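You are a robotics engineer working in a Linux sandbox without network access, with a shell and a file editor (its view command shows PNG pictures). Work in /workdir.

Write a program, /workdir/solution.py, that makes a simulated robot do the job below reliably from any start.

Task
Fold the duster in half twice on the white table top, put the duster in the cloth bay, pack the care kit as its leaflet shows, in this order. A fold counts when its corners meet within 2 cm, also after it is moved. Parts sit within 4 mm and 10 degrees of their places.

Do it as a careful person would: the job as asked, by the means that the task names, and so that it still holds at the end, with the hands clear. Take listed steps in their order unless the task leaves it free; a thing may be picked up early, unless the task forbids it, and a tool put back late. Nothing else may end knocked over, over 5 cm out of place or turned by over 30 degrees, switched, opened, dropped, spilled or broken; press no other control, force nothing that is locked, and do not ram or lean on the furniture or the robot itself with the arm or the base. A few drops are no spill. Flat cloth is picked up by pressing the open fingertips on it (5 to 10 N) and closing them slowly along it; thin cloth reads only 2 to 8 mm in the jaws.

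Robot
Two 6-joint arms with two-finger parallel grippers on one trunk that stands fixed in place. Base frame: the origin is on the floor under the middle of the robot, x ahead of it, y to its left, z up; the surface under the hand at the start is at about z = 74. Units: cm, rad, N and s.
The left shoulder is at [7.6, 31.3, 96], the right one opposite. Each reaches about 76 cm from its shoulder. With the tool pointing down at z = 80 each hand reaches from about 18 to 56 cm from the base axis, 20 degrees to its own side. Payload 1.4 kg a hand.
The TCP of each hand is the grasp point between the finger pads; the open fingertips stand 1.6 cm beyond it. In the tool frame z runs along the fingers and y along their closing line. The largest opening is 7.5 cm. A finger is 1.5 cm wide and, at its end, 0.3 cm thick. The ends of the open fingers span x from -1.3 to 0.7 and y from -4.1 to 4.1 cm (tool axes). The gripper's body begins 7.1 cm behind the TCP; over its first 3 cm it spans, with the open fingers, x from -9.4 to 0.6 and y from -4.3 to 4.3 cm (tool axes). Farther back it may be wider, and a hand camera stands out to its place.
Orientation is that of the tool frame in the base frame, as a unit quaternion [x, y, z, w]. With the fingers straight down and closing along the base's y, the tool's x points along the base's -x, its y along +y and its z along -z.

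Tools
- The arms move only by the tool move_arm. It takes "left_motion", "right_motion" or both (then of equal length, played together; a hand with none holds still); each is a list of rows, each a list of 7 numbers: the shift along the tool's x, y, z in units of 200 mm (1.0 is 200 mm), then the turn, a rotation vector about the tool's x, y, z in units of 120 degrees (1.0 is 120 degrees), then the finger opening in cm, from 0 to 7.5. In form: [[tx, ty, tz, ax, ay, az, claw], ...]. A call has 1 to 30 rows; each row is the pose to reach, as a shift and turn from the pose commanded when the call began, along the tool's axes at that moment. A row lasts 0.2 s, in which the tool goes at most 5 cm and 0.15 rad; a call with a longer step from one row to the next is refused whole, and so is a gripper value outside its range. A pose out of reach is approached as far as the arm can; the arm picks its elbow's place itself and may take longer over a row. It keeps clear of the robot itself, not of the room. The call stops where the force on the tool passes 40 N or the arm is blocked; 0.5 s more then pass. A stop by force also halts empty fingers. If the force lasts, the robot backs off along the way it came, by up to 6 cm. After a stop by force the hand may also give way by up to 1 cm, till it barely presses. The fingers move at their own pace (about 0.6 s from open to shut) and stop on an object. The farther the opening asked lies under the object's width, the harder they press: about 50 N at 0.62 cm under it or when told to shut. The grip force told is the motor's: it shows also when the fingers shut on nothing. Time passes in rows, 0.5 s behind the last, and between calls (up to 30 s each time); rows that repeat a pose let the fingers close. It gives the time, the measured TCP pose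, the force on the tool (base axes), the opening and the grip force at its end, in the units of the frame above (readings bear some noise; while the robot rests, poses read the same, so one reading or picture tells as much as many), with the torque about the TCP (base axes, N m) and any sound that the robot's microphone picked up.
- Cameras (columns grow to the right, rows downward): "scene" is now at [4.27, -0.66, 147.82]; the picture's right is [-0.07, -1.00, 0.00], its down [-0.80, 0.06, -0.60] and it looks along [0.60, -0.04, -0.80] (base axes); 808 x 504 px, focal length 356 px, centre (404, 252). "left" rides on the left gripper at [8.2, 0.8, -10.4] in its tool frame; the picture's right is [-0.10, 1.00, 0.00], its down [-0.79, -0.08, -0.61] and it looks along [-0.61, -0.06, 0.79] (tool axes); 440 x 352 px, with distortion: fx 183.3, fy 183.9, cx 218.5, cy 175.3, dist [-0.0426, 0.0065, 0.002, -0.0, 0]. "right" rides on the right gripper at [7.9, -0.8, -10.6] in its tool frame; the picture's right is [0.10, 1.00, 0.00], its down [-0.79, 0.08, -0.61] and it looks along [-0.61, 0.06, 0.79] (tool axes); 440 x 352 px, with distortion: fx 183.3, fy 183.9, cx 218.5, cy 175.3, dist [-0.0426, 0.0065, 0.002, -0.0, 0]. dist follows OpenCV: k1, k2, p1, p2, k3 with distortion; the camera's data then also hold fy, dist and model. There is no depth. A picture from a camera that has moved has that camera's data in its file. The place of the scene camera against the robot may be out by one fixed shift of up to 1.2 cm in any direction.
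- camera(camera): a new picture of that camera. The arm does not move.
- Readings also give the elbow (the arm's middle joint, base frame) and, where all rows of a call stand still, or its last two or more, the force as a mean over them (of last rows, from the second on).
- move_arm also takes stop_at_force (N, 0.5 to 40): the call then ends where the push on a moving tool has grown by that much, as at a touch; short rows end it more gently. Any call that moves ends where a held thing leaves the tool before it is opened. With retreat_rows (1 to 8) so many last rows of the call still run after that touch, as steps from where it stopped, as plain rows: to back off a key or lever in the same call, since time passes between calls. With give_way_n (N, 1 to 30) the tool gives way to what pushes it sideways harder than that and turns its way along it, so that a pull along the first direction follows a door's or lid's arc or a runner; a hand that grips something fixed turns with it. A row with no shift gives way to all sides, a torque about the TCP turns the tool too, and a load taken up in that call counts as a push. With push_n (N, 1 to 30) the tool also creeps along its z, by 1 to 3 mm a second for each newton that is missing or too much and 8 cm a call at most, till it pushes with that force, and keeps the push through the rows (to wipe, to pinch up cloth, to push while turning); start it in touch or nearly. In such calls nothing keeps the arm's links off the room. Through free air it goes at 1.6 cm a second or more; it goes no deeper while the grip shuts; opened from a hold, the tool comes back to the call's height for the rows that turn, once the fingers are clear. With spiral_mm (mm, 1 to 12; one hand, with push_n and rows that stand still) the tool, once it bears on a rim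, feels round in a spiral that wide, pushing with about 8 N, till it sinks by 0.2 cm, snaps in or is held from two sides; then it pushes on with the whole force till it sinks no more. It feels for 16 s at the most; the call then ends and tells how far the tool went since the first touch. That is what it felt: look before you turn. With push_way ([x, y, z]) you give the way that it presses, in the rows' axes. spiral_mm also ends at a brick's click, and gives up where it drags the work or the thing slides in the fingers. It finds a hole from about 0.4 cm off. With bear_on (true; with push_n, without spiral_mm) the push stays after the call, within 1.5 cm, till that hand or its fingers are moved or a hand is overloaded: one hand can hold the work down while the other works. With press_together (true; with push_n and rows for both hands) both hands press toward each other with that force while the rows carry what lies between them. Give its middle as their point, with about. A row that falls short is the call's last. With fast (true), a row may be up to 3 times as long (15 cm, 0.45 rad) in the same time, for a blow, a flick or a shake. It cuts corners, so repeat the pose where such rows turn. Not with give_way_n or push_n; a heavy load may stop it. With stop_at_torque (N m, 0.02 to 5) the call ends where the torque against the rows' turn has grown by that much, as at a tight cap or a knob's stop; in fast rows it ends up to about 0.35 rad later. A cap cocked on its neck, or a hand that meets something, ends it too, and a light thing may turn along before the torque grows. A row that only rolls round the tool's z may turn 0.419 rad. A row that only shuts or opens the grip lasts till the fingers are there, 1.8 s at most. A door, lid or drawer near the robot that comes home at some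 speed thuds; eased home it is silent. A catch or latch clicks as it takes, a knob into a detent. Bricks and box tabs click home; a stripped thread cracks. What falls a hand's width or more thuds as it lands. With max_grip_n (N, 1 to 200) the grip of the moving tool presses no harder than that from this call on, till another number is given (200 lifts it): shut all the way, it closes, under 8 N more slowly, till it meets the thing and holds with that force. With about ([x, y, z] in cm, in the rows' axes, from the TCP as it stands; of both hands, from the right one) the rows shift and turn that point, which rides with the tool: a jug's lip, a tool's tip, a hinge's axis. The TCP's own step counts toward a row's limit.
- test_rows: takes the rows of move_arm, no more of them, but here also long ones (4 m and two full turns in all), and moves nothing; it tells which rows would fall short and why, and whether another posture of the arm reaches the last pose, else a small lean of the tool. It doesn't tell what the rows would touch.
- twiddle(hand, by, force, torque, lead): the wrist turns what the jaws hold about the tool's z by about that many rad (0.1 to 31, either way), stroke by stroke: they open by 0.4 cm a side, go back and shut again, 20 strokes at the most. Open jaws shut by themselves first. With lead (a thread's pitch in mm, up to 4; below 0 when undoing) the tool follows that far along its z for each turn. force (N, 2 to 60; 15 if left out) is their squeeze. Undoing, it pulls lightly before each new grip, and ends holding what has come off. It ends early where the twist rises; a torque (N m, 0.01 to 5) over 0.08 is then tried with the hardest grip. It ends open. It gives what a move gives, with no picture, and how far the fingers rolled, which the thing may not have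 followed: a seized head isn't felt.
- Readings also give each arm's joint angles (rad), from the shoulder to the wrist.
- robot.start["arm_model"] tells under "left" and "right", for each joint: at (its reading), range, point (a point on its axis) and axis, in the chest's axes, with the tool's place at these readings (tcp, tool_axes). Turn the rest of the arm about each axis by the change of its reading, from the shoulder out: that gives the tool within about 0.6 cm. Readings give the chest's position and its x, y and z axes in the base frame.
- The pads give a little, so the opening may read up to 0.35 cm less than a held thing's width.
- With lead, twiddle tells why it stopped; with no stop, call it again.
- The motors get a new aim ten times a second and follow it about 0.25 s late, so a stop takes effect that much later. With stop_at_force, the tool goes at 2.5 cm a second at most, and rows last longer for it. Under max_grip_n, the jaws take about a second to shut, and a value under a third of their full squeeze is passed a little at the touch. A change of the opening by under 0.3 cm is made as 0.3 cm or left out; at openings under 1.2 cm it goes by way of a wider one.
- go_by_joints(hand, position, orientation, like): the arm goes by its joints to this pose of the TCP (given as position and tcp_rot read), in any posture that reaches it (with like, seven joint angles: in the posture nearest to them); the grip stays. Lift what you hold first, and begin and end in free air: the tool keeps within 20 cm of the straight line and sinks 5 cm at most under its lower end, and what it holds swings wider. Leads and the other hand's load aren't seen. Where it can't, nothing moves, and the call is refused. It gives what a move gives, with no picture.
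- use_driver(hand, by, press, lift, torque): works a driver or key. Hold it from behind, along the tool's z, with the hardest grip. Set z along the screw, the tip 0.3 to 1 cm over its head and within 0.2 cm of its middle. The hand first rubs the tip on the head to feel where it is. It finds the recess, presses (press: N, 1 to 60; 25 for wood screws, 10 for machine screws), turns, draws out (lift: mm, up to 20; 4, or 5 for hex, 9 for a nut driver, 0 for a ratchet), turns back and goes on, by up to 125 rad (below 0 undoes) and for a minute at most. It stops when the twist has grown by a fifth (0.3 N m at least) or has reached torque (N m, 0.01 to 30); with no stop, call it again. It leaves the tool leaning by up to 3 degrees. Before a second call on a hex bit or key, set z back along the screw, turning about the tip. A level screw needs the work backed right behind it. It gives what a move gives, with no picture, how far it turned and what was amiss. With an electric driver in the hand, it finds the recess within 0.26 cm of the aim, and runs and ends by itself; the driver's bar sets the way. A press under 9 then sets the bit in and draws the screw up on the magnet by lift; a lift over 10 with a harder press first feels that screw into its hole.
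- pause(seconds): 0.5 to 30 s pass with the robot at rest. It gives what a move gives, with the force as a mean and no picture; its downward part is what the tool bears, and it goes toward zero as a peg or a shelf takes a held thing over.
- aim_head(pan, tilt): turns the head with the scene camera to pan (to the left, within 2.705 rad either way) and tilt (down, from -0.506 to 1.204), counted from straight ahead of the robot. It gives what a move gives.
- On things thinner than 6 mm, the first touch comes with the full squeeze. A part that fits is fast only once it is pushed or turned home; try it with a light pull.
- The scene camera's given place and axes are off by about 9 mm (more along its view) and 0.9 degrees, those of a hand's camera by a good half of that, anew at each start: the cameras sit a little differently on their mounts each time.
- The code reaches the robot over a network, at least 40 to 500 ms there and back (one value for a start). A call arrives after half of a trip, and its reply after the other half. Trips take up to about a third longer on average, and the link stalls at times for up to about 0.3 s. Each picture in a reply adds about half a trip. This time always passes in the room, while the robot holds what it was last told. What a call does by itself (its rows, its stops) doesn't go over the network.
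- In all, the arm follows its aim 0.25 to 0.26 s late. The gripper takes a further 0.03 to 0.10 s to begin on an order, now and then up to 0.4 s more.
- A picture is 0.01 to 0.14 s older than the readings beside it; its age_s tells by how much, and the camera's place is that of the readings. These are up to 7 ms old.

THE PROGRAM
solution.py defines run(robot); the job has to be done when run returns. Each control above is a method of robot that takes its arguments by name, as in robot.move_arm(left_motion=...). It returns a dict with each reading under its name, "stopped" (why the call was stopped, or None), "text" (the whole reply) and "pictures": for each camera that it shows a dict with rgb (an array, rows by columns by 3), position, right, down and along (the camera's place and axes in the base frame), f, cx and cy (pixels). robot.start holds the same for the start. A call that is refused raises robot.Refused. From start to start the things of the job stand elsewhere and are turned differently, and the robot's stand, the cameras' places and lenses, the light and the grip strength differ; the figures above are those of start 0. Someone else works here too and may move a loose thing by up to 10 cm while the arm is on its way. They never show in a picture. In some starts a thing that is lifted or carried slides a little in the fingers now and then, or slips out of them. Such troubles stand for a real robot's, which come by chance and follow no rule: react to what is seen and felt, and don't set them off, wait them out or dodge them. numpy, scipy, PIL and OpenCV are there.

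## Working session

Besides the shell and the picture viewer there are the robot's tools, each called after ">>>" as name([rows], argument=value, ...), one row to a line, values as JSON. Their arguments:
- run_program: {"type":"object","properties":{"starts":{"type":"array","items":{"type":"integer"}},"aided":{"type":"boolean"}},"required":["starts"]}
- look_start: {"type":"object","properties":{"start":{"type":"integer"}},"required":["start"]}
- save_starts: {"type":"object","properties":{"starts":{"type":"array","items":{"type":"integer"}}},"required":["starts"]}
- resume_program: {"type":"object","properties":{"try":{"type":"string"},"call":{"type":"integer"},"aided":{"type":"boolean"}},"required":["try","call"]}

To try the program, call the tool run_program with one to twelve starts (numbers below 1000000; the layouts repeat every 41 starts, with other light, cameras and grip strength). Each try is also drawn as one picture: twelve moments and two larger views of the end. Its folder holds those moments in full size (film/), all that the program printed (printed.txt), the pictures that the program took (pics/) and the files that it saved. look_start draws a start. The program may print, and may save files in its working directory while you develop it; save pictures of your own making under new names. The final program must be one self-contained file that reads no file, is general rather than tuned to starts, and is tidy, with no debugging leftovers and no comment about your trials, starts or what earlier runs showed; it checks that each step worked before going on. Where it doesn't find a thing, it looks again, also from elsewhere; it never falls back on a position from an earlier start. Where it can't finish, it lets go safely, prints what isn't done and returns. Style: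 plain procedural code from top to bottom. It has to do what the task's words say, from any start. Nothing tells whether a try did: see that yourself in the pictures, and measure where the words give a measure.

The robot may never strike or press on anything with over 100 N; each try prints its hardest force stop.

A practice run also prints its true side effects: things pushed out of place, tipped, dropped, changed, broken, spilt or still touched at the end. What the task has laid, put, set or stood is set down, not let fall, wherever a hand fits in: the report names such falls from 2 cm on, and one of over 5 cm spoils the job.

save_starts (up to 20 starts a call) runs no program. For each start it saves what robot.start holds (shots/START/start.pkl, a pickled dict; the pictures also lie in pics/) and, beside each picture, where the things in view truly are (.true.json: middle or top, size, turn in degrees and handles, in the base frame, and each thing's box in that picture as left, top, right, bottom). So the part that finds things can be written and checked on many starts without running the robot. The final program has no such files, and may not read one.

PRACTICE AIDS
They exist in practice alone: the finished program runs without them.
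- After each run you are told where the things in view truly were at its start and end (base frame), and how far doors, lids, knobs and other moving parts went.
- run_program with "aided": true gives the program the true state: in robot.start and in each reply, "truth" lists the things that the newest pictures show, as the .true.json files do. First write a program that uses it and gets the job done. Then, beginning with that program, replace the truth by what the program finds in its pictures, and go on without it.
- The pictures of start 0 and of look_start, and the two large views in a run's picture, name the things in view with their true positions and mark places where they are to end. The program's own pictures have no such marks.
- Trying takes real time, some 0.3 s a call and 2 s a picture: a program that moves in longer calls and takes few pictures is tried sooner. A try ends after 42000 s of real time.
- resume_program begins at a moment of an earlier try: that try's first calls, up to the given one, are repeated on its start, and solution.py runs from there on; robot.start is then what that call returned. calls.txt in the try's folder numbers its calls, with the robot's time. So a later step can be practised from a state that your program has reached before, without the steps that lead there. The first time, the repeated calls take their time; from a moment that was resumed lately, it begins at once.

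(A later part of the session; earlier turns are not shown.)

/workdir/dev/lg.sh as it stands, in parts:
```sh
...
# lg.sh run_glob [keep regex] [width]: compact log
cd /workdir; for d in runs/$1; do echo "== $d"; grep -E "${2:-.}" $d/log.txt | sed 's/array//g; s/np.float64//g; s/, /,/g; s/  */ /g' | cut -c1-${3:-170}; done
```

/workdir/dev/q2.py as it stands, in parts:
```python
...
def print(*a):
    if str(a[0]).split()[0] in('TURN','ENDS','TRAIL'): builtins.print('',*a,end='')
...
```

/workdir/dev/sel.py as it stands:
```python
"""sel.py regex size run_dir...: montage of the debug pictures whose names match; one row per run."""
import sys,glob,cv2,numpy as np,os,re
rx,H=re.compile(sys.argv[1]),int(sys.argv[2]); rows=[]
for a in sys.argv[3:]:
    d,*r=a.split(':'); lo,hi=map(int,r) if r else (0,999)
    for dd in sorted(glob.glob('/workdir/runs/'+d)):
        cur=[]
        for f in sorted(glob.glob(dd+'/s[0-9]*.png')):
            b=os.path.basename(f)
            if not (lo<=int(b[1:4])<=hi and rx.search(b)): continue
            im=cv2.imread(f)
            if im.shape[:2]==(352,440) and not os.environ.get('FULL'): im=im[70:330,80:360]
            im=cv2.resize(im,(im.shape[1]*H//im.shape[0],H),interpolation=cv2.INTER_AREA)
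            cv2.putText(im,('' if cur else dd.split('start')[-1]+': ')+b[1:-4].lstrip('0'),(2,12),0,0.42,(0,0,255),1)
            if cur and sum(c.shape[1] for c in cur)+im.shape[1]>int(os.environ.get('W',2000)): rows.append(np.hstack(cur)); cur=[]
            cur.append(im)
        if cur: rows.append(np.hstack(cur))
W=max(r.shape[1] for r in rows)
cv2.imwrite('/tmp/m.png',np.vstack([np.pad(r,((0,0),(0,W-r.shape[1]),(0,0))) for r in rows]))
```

View /tmp/m.png

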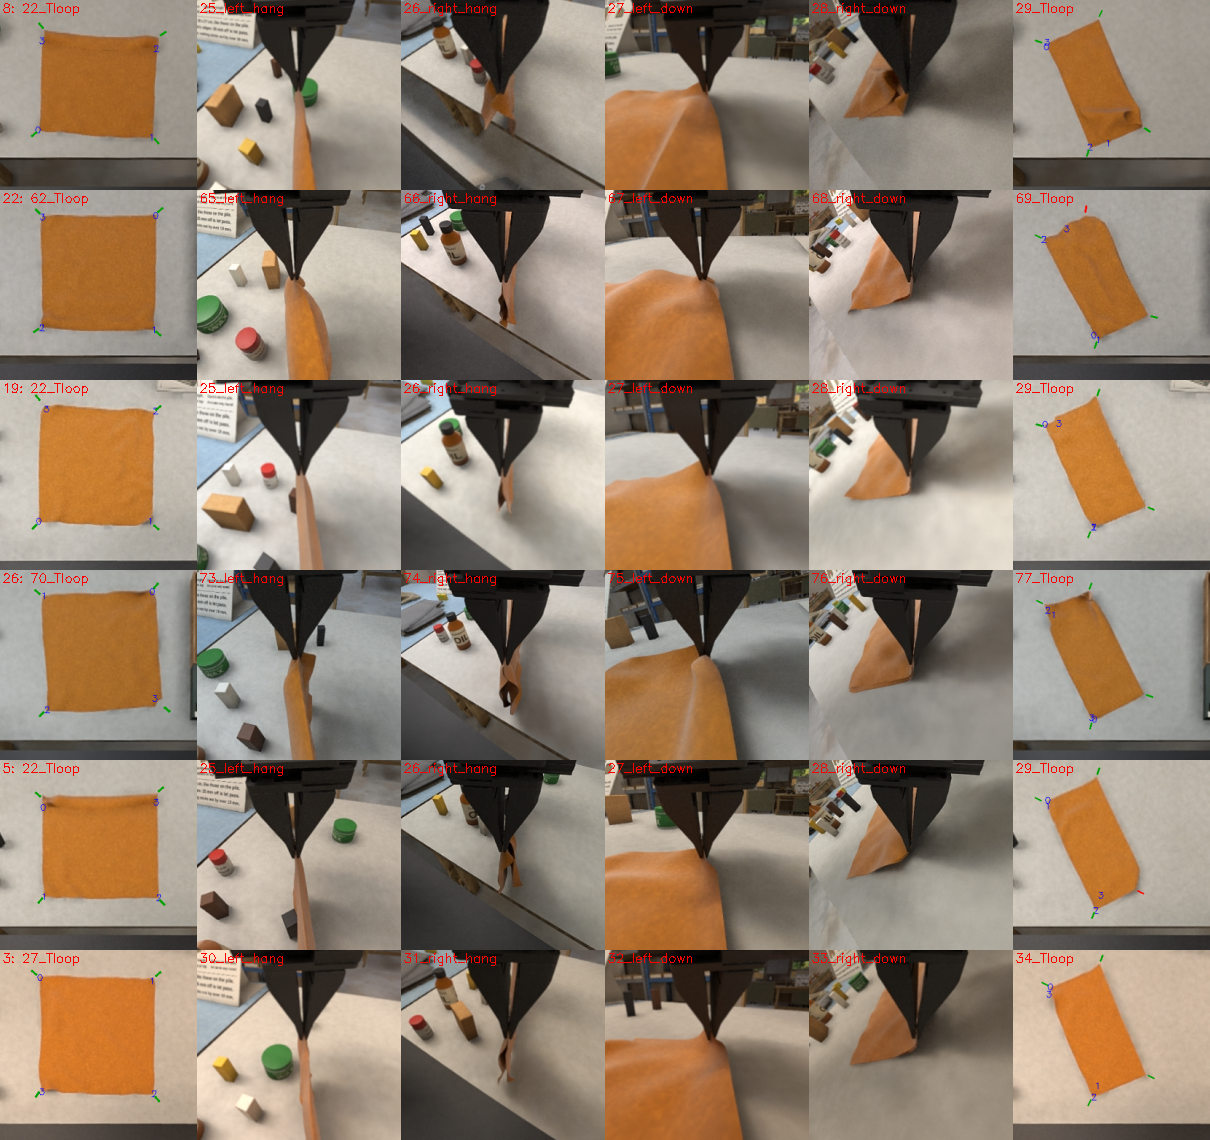

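```bash
cd /workdir; for s in 0 24 3 8; do echo "== $s"; awk '/ STRIP/{f=1} f{print} /INBAY|REJECTED/{if(f) exit}' runs/077_start$s/log.txt | grep -E "STRIP|DEPTH|pinch|far |RELEASED|SMOOTHED|PACKET|GOT|WALL|is_square" | sed 's/array//g; s/np.float64//g; s/, /,/g; s/  */ /g; s/far {.*}/far/' | cut -c1-130; done; grep -h " BAY" runs/077_start{0,24}/log.txt;  W=1900 python3 dev/sel.py 'got|down|released|before|after|packet|bay' 260 '077_start0:30:52' '077_start24:36:58'
```

```text
== 0
 465.1 STRIP (0.1 0.3 0.1) (-29.2 0.3 0.6) (-29.1 -0.5 0.1) max 29.3
 467.1 DEPTH 4.0
 492.6 pinch left [29.34 3.34] down [ 0.31 0.25 -0.07] got [ 2.79 0.25 -0.01] gap 0.27 (2,([-3.6,-0.6]))
 492.6 pinch right [31.74 -5.67] down [ 0.05 -0.2 0.05] got [2.05 0.52 0.1 ] gap 0.31 (2,([-5.7, 9. ]))
 501.5 far (-0.1 0.3 0.1) (-9.5 1.1 6.3) (-9.5 0.2 6.0) max 11.4
 505.7 [-0.48 -0.58 -0.66] tip-far [-2.82 -2.65]
 505.7 [-0.47 0.6 -0.65] tip-far [-2.52 2.11]
 510.0 RELEASED (-0.1 0.2 0.1) (0.4 -1.1 0.6) (-0.9 -1.8 1.4) max 2.5
 524.8 SMOOTHED (-0.0 0.2 0.1) (0.4 -1.1 0.6) (-1.2 -1.6 1.5) max 2.6
 533.5 is_square 15.675522804260254 15.223353385925293 0.9286271197310103
 544.7 PACKET (-0.0 0.2 0.1) (0.6 -1.0 0.6) (-0.8 -1.8 1.5) max 2.6
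 577.3 pinch right [31.55 -6.25] down [0.14 0.1 0.16] got [2.02 1.82 0.2 ] gap 0.27 (2,([12.7, 8. ]))
 577.3 GOT (-0.0 0.2 0.1) (0.6 -1.2 0.7) (-0.8 -2.1 1.0) max 2.6
 587.0 WALL (0.0 -0.1 1.8) (0.6 -1.5 4.0) (-0.7 -2.3 4.3) max 3.5
 599.9 is_square 15.388935089111328 16.125 0.8811866486239045
== 24
 515.2 STRIP (-0.3 0.7 0.1) (-29.0 0.3 0.4) (-29.2 0.4 0.1) max 29.2
 516.5 DEPTH 4.7
 538.6 pinch left [28.68 0.44] down [ 0.18 0.3 -0.02] got [3.15 0.15 0.05] gap 0.21 (2,([-5.1,-0.5]))
 538.6 pinch right [32.3 -9.51] down [ 0.07 -0.25 0.09] got [2.02 0.95 0.11] gap 0.21 (2,([-7.9, 9.8]))
 546.4 far (-0.3 0.5 0.1) (-9.8 -1.9 6.0) (-9.8 -2.1 5.7) max 11.6
 549.8 [-0.45 -0.6 -0.66] tip-far [-3.15 -2.2 ]
 549.8 [-0.51 0.55 -0.66] tip-far [-2.33 1.98]
 553.4 RELEASED (0.0 0.6 0.1) (-0.7 -0.1 1.0) (-2.7 -2.3 1.7) max 4.3
 565.7 SMOOTHED (0.4 0.5 0.1) (-0.6 0.3 1.0) (-2.6 0.5 1.9) max 3.5
 573.7 is_square 14.929567337036133 15.120664596557617 0.9532535626914805
 581.6 PACKET (0.6 0.1 0.1) (-0.3 0.6 1.0) (-1.7 2.0 1.9) max 3.5
 606.6 pinch right [ 45.15 -10.17] down [ 0.07 -0. 0.06] got [0.25 2.93 0.13] gap 0.24 (1,([9.1,5.3]))
 606.6 GOT (0.3 0.0 0.1) (-0.4 0.6 1.1) (-1.9 1.5 1.9) max 3.2
 615.3 WALL (-0.1 -0.3 2.8) (-1.2 -0.8 4.1) (-3.0 0.1 4.8) max 4.0
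 627.0 is_square 12.375 15.375 0.9188246112817805
== 3
 514.5 STRIP (-1.6 1.0 0.1) (-29.9 0.7 0.3) (-27.8 -1.4 0.1) max 30.0
 516.0 DEPTH 4.7
 545.1 pinch left [28.11 0.78] down [ 0.19 -0.03 0.09] got [ 2.62 -0.16 0.16] gap 0.18 (1,([-1.6,-1.5]))
 545.1 pinch right [31.39 -7.32] down [ 0.06 -0. -0.08] got [ 2.06 1.03 -0.03] gap 0.22 (1,([-4.6, 7.1]))
 553.5 far (-1.6 0.9 0.1) (-9.2 2.5 6.2) (-12.6 -7.6 2.3) max 14.9
 557.4 [-0.46 -0.6 -0.66] tip-far [-3. -3.]
 557.4 [-0.47 0.6 -0.65] tip-far [-2.31 1.94]
 561.4 RELEASED (-1.0 0.8 0.1) (1.6 -1.8 0.5) (-9.2 -9.6 0.3) max 13.3
 574.3 SMOOTHED (-0.6 0.8 0.1) (1.7 -2.3 0.1) (-9.0 -8.2 0.3) max 12.3
 582.6 is_square 16.351652145385742 15.003923416137695 0.8998846028786298
== 8
 366.9 STRIP (-1.1 0.6 0.1) (-29.6 -3.8 0.3) (-28.7 0.9 0.2) max 29.8
 368.1 DEPTH 4.7
 395.6 pinch left [30.37 1.07] down [-0. 0.1 0.06] got [2.95 0.02 0.08] gap 0.2 (2,([-4.3, 0.3]))
 395.6 pinch right [34.49 -8.35] down [-0. 0. -0.21] got [ 2. 1.08 -0.15] gap 0.22 (1,([-7.1, 5.5]))
 403.6 far (-0.9 0.3 0.2) (-2.5 -9.2 2.5) (-7.2 0.5 7.0) max 11.7
 407.1 [-0.42 -0.63 -0.65] tip-far [-2.47 -2.58]
 407.1 [-0.5 0.54 -0.68] tip-far [-2.27 2.25]
 410.5 RELEASED (-0.8 0.4 0.2) (-2.4 -8.3 0.2) (0.7 -0.1 0.4) max 8.8
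 422.3 SMOOTHED (-0.7 0.2 0.2) (-0.4 -8.1 0.3) (2.0 0.8 0.1) max 9.2
 430.2 is_square 14.991544723510742 16.054895401000977 0.856850218863477
 604.0 BAY (0.0 0.0 0.5) (0.2 -1.8 1.0) (-1.2 -2.7 1.4) max 3.1
 630.2 BAY (-0.3 -0.4 0.5) (-1.6 -0.8 0.8) (-2.8 -0.2 2.0) max 3.2
```

View /tmp/m.png

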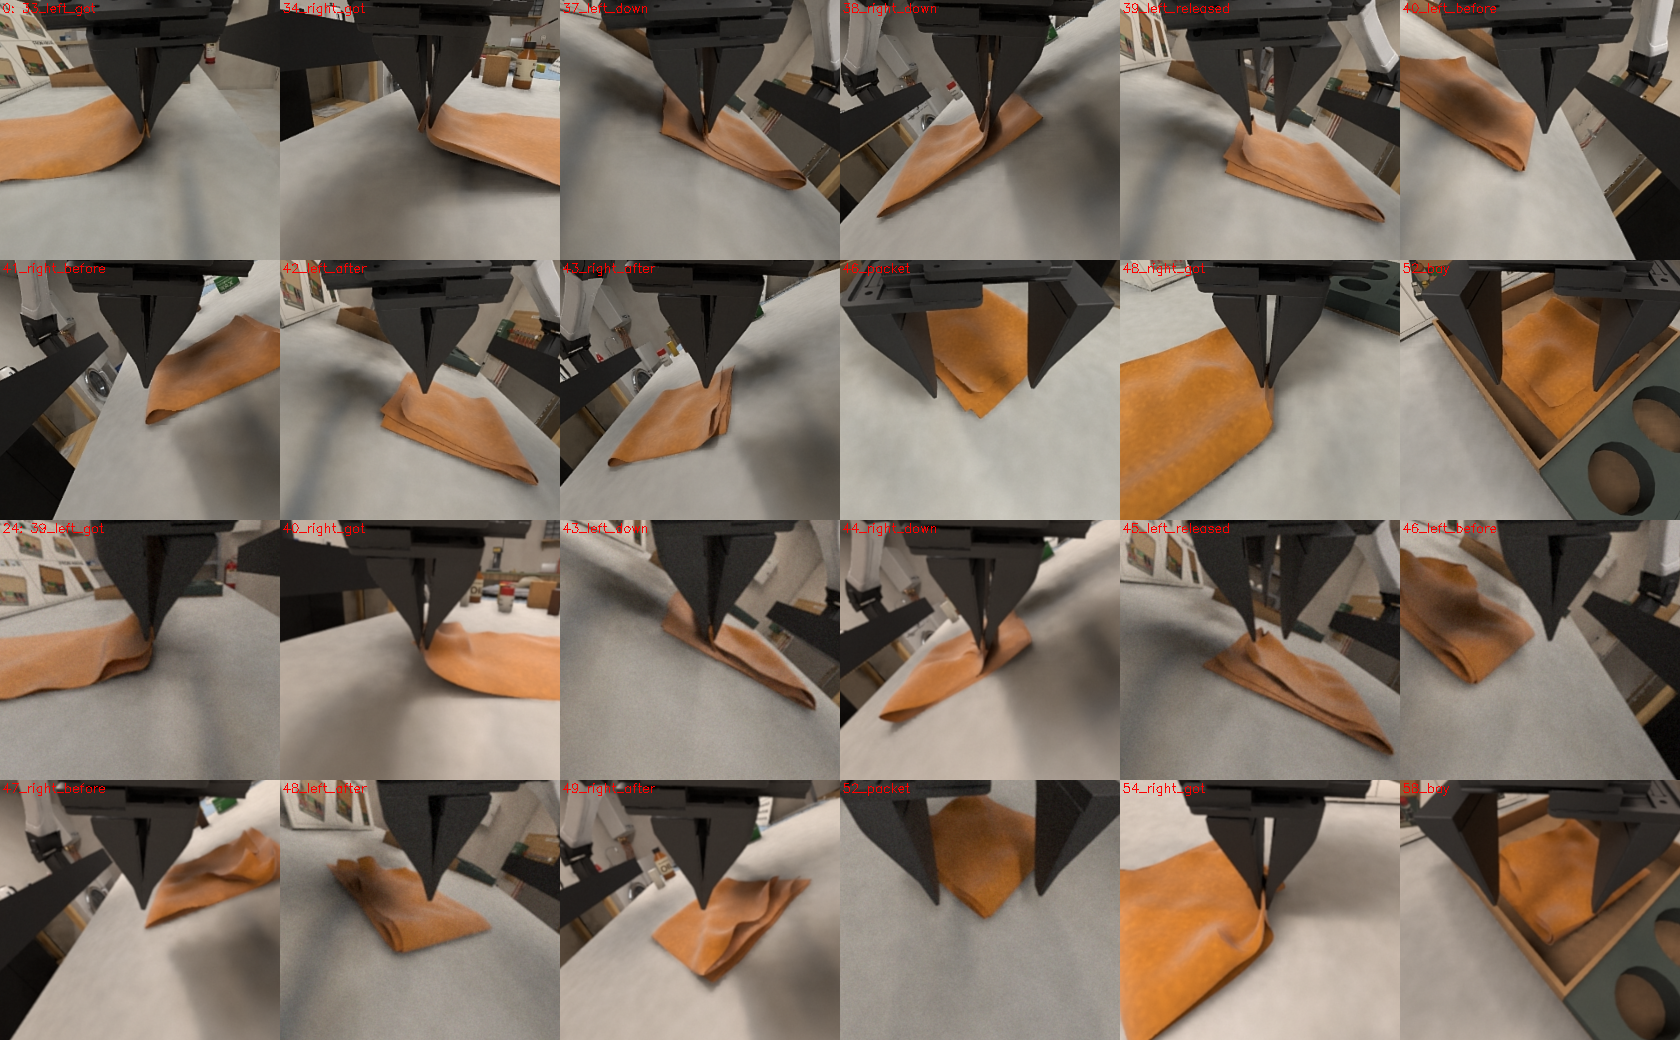

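```bash
cd /workdir; W=1900 python3 dev/sel.py 'Tturn' 170 '077_start25:30:76' '077_start22:24:56' '077_start10:18:34' '077_start0:14:20' '077_start0:62:80' '077_start21:42:66'; python3 - <<'E'
import cv2,numpy as np
im=cv2.imread('/tmp/m.png'); print(im.shape)
E
```

```text
(1190, 1770, 3)
```

View /tmp/m.png

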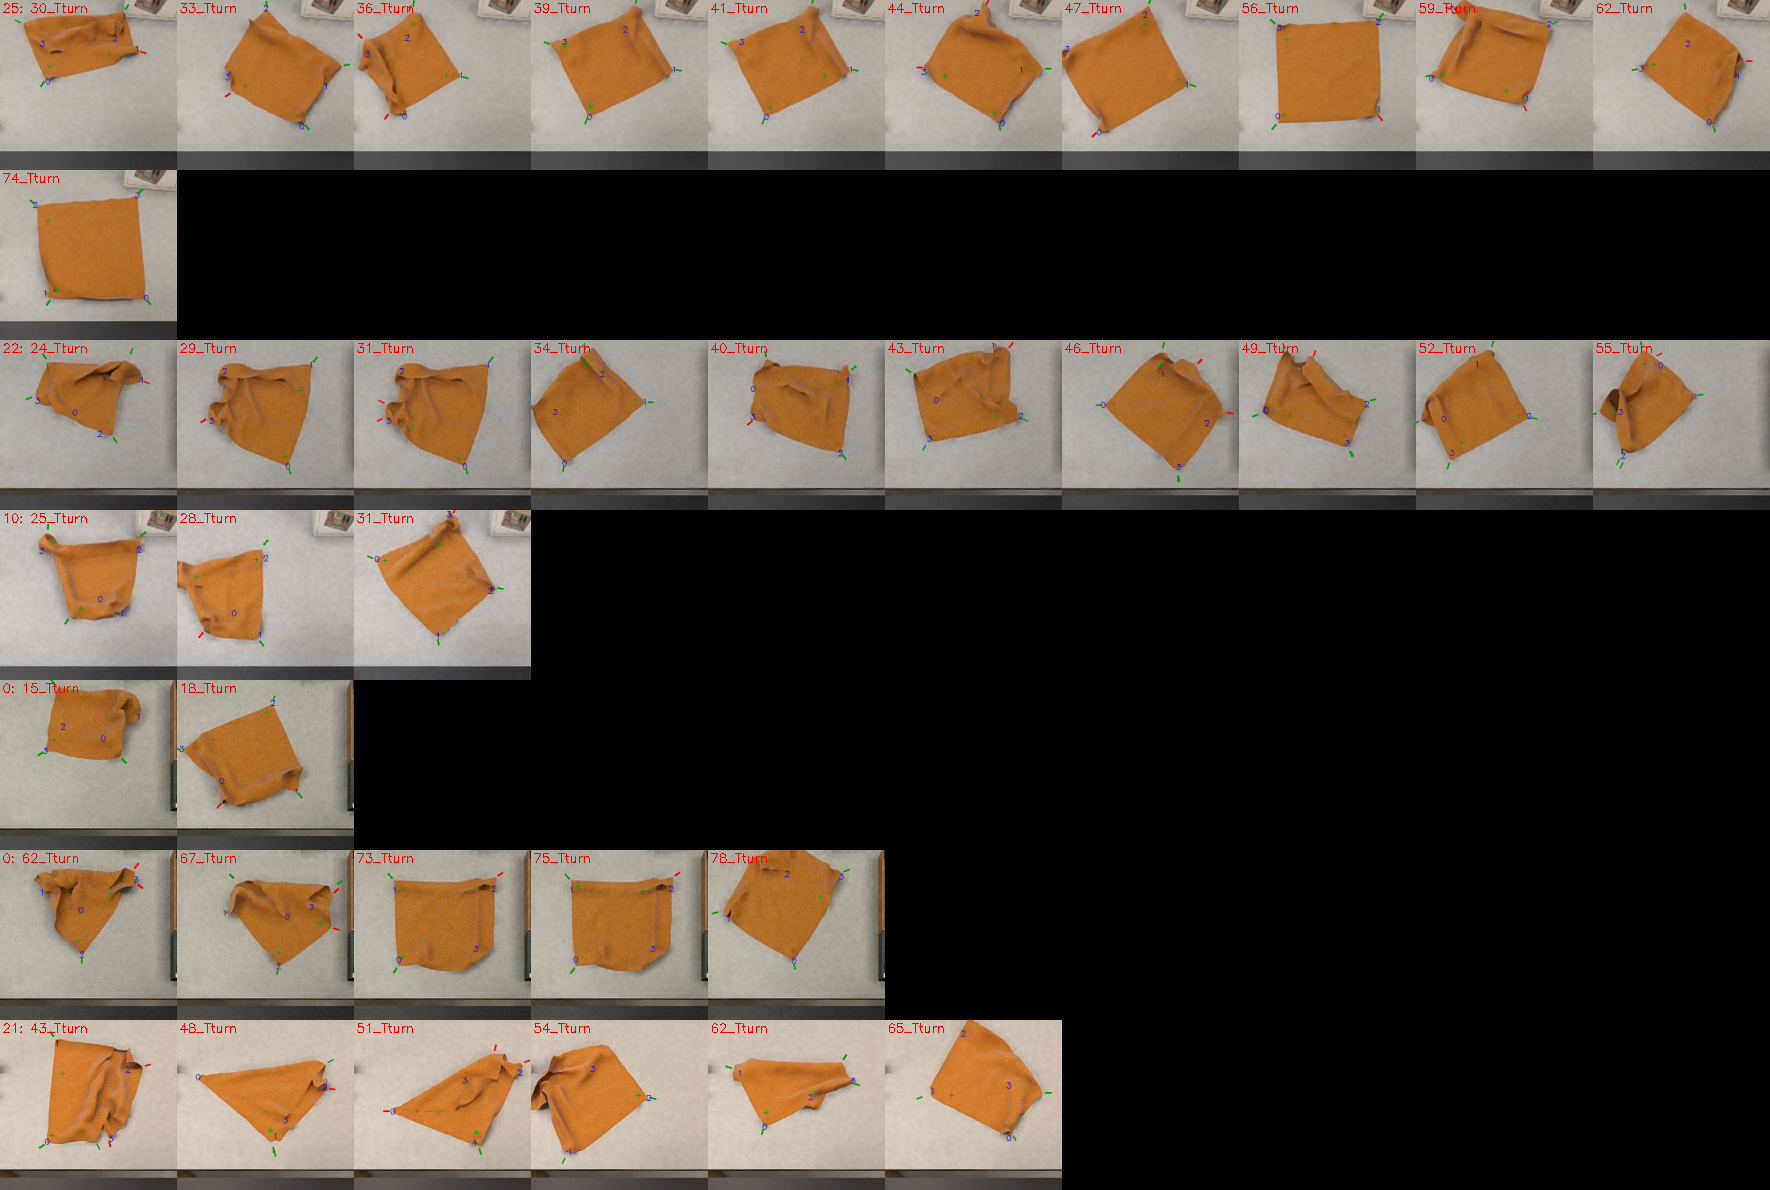

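```bash
cd /workdir; grep -n "def " dev/h0.py; sed -n 1,48p dev/h0.py; grep -n "def way_over" -A32 dev/d_parts.py; grep -n "def finger_points" -A12 dev/*.py | head -16; for r in 077_start19 077_start3 077_start8 077_start0 077_start5 076_start13 076_start18; do echo $r $(grep MARK runs/$r/log.txt | head -2) $(grep pause runs/$r/calls.txt | head -2); done
```

```text
2:def press_rows(frames, force):
7:def turn_duster(outline):
28:def grip_rows(poses, inward, openings, start, sag=0.0):
34:def scoop_end(outline, inset=2.4, depth=3.6, outside=1.4, pitch=0.62, still=1.0):
60:def fold_away(outline, inset=2.4, depth=3.6, pitch=0.62):
77:def spread_release(inward, opening=4.5, force=3):
85:def leaning(hand, spot, height, R):
94:def sweep_release(out, low=1.2, opening=2.4, reach=5.5):
105:def to_bay(outline, depth=4.8, outside=1.2, lateral=0.0, t=0.2, still=1.0, force=8, high=9.0):

def press_rows(frames, force):
    down = np.mean([R.T @ -UP for _, R, _ in frames[0].values()], 0)
    return play(frames, push_n=force, push_way=[float(v) for v in unit(down)])


def turn_duster(outline):
    middle, along, length, width = rectangle_of(outline)
    goal = S["zone"] + [length / 2, 0]
    frames = []
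    for share in np.linspace(0, 1, 20):
        angle = angle_of(along) + share * (-0.08 - angle_of(along))
        centre = middle + share * (goal - middle)
        frames.append({hand: (*leaning(hand, centre + side * 9 * heading(angle), 0.5,
                                       rot([-0.3 * side * share, 0, 0]) @ tool(angle + (0.47 if side < 0 else -1.38))), 0)
                       for hand, side in SIDE.items()})
    for hand in SIDE:
        S["grip"][hand] = 0
        go_over(hand, raised(frames[0][hand][:2], 4))
    for hand in SIDE: keep(look(hand), hand + '_before')
    play(rows_through([{hand: (p + UP * up, R, 0) for hand, (p, R, _) in frames[0].items()} for up in (1.5, 0.3, 0.3)], 2.0))
    print(press_rows(frames[:1] * 5 + frames + frames[-1:] * 2, 4))
    for hand in SIDE: st(hand, 'turned'); print(tip_of(hand), placed(TIP, frames[-1][hand][:2])); watch(hand, 'turned')
    travel({hand: [raised(S["aim"][hand], 4), (S["aim"][hand][0] + [0, 10 * side, 12], S["aim"][hand][1])] for hand, side in SIDE.items()}); resync(*SIDE)
    park(*SIDE)


def grip_rows(poses, inward, openings, start, sag=0.0):
    """Rows in which the fingers move while the inner one keeps its place."""
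    return [{hand: (p + at(inward * (start - opening) / 2 - sag * heading(bearing(hand, p)) * np.clip((k - 1) / 4, 0, 1), -0.04 * (k + 1)), R, float(opening))
             for hand, (p, R) in poses.items()} for k, opening in enumerate(openings)]


def scoop_end(outline, inset=2.4, depth=3.6, outside=1.4, pitch=0.62, still=1.0):
    middle, along, width, length = rectangle_of(outline)
    ahead = -left_of(along); opening = depth + outside
    poses, spots = {}, {}
    for hand, side in SIDE.items():
        corner = middle + along * side * width / 2 - ahead * length / 2
        spots[hand] = corner - along * side * inset + ahead * (depth - outside) / 2
        R = tool(angle_of(-along * side), pitch)
        poses[hand] = (at(spots[hand], TABLE_Z) - R @ TIP + UP * 0.7 * math.sin(pitch), R)
        S["grip"][hand] = opening
        print(hand, corner, near_corner(corner), go_over(hand, raised(poses[hand], 4.0)))
    for hand in SIDE:
        view = look(hand); seen = cloth_outline(view, spots[hand], 9, CLOTH_Z + 0.15)
        shift = shift_seen(outline, seen, spots[hand]); print('shift', shift)
        keep(view, hand + "_aim", [at(q + shift, CLOTH_Z) for q in outline[::6] if norm(q - spots[hand]) < 5.5])
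232:def way_over(hand, goal, load=None):
233-    """The hand's way to goal: empty over the top of everything, with a load (its points) as low as is safe."""
234-    points, things = hand_points(S["grip"][hand]), obstacles()
235-    points = points if load is None else np.vstack([points, load])
236-    ends = (S["aim"][hand], goal)
237-    for level in np.arange(TABLE_Z + (13 if load is None else 2.5), TABLE_Z + 15, 1.5):
238-        way = [raised(pose, max(0.0, level - placed(points, pose)[:, 2].min())) for pose in ends]
239-        way[1:1] = [(at([30, pose[0][1]], pose[0][2]), pose[1]) for pose in way
240-                    if pose[0][0] < 29 and abs(pose[0][1]) < 48 and norm(goal[0][:2] - ends[0][0][:2]) > 6]
241-        frames = frames_along({hand: way}, 2.0)[len(frames_along({hand: way[:1]}, 2.0)):]
242-        if all(clearance(placed(points, frame[hand][:2]), things) > 1.4 for frame in frames):
243-            break
244-    return [raised(ends[0], 1.0), with_room(hand, way[0]), *way[1:-1], with_room(hand, way[-1]), goal]
245-
246-
247-def go_over(hand, goal, load=None):
248-    return travel({hand: way_over(hand, goal, load)})
249-
250-
251-def settle(hand, goal, step=2.0):
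252-    """Moves to goal and takes up once what the soft joints leave between the command and the pose."""
253-    whole = straight(hand, *goal, step=step)
254-    behind = goal[0] - S["pose"][hand][0]
255-    if whole and 0.12 < norm(behind) < 1.0:
256-        whole = straight(hand, goal[0] + behind, goal[1])
257-    return whole
258-
259-
260-def closer_look(name, view, pose, radius):
261-    """The part's pose in a hand's picture if it still rests the same way near pose, or is hidden there; else None."""
262-    shape = PARTS[name]
263-    if behind_plate(view["tool"], pose[0]):
264-        return pose
dev/c_see.py:109:def finger_points(opening, side):
dev/c_see.py-110-    return np.array([[x, side * (opening / 2 + y), z] for z, back, thick in FINGER
dev/c_see.py-111-                     for x in np.linspace(0.7, back, 4) for y in (0, thick)])
dev/c_see.py-112-
dev/c_see.py-113-
dev/c_see.py-114-# ---------------------------------------------------------------- seeing things
dev/c_see.py-115-
dev/c_see.py-116-def studied(cam):
dev/c_see.py-117-    """Adds to a picture what the searches need: what the robot itself hides, its colours and its edges."""
dev/c_see.py-118-    rgb = cam["rgb"]
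dev/c_see.py-119-    pixels = np.dstack(np.meshgrid(np.arange(1.5, rgb.shape[1], 4), np.arange(1.5, rgb.shape[0], 4)))
dev/c_see.py-120-    on_plate = np.zeros(pixels.shape[:2], bool)
dev/c_see.py-121-    for level in PLATE[2] + np.array([0.2, -4.0, -8.0]):
077_start19 334.3 MARK flat22 389.1 MARK strip29 7 8.2 s pause 11 12.0 s pause
077_start3 420.6 MARK flat24 464.9 MARK flat27 8 9.1 s pause 12 13.4 s pause
077_start8 314.3 MARK flat22 368.1 MARK strip29 7 8.3 s pause 11 12.1 s pause
077_start0 407.5 MARK flat23 467.1 MARK strip30 6 9.9 s pause 10 14.8 s pause
077_start5 379.5 MARK flat22 433.7 MARK strip29 7 9.6 s pause 11 14.3 s pause
076_start13 449.6 MARK flat45 494.7 MARK strip54 7 8.6 s pause 11 12.6 s pause
076_start18 381.3 MARK flat41 432.7 MARK strip50 8 9.7 s pause 12 14.1 s pause
```

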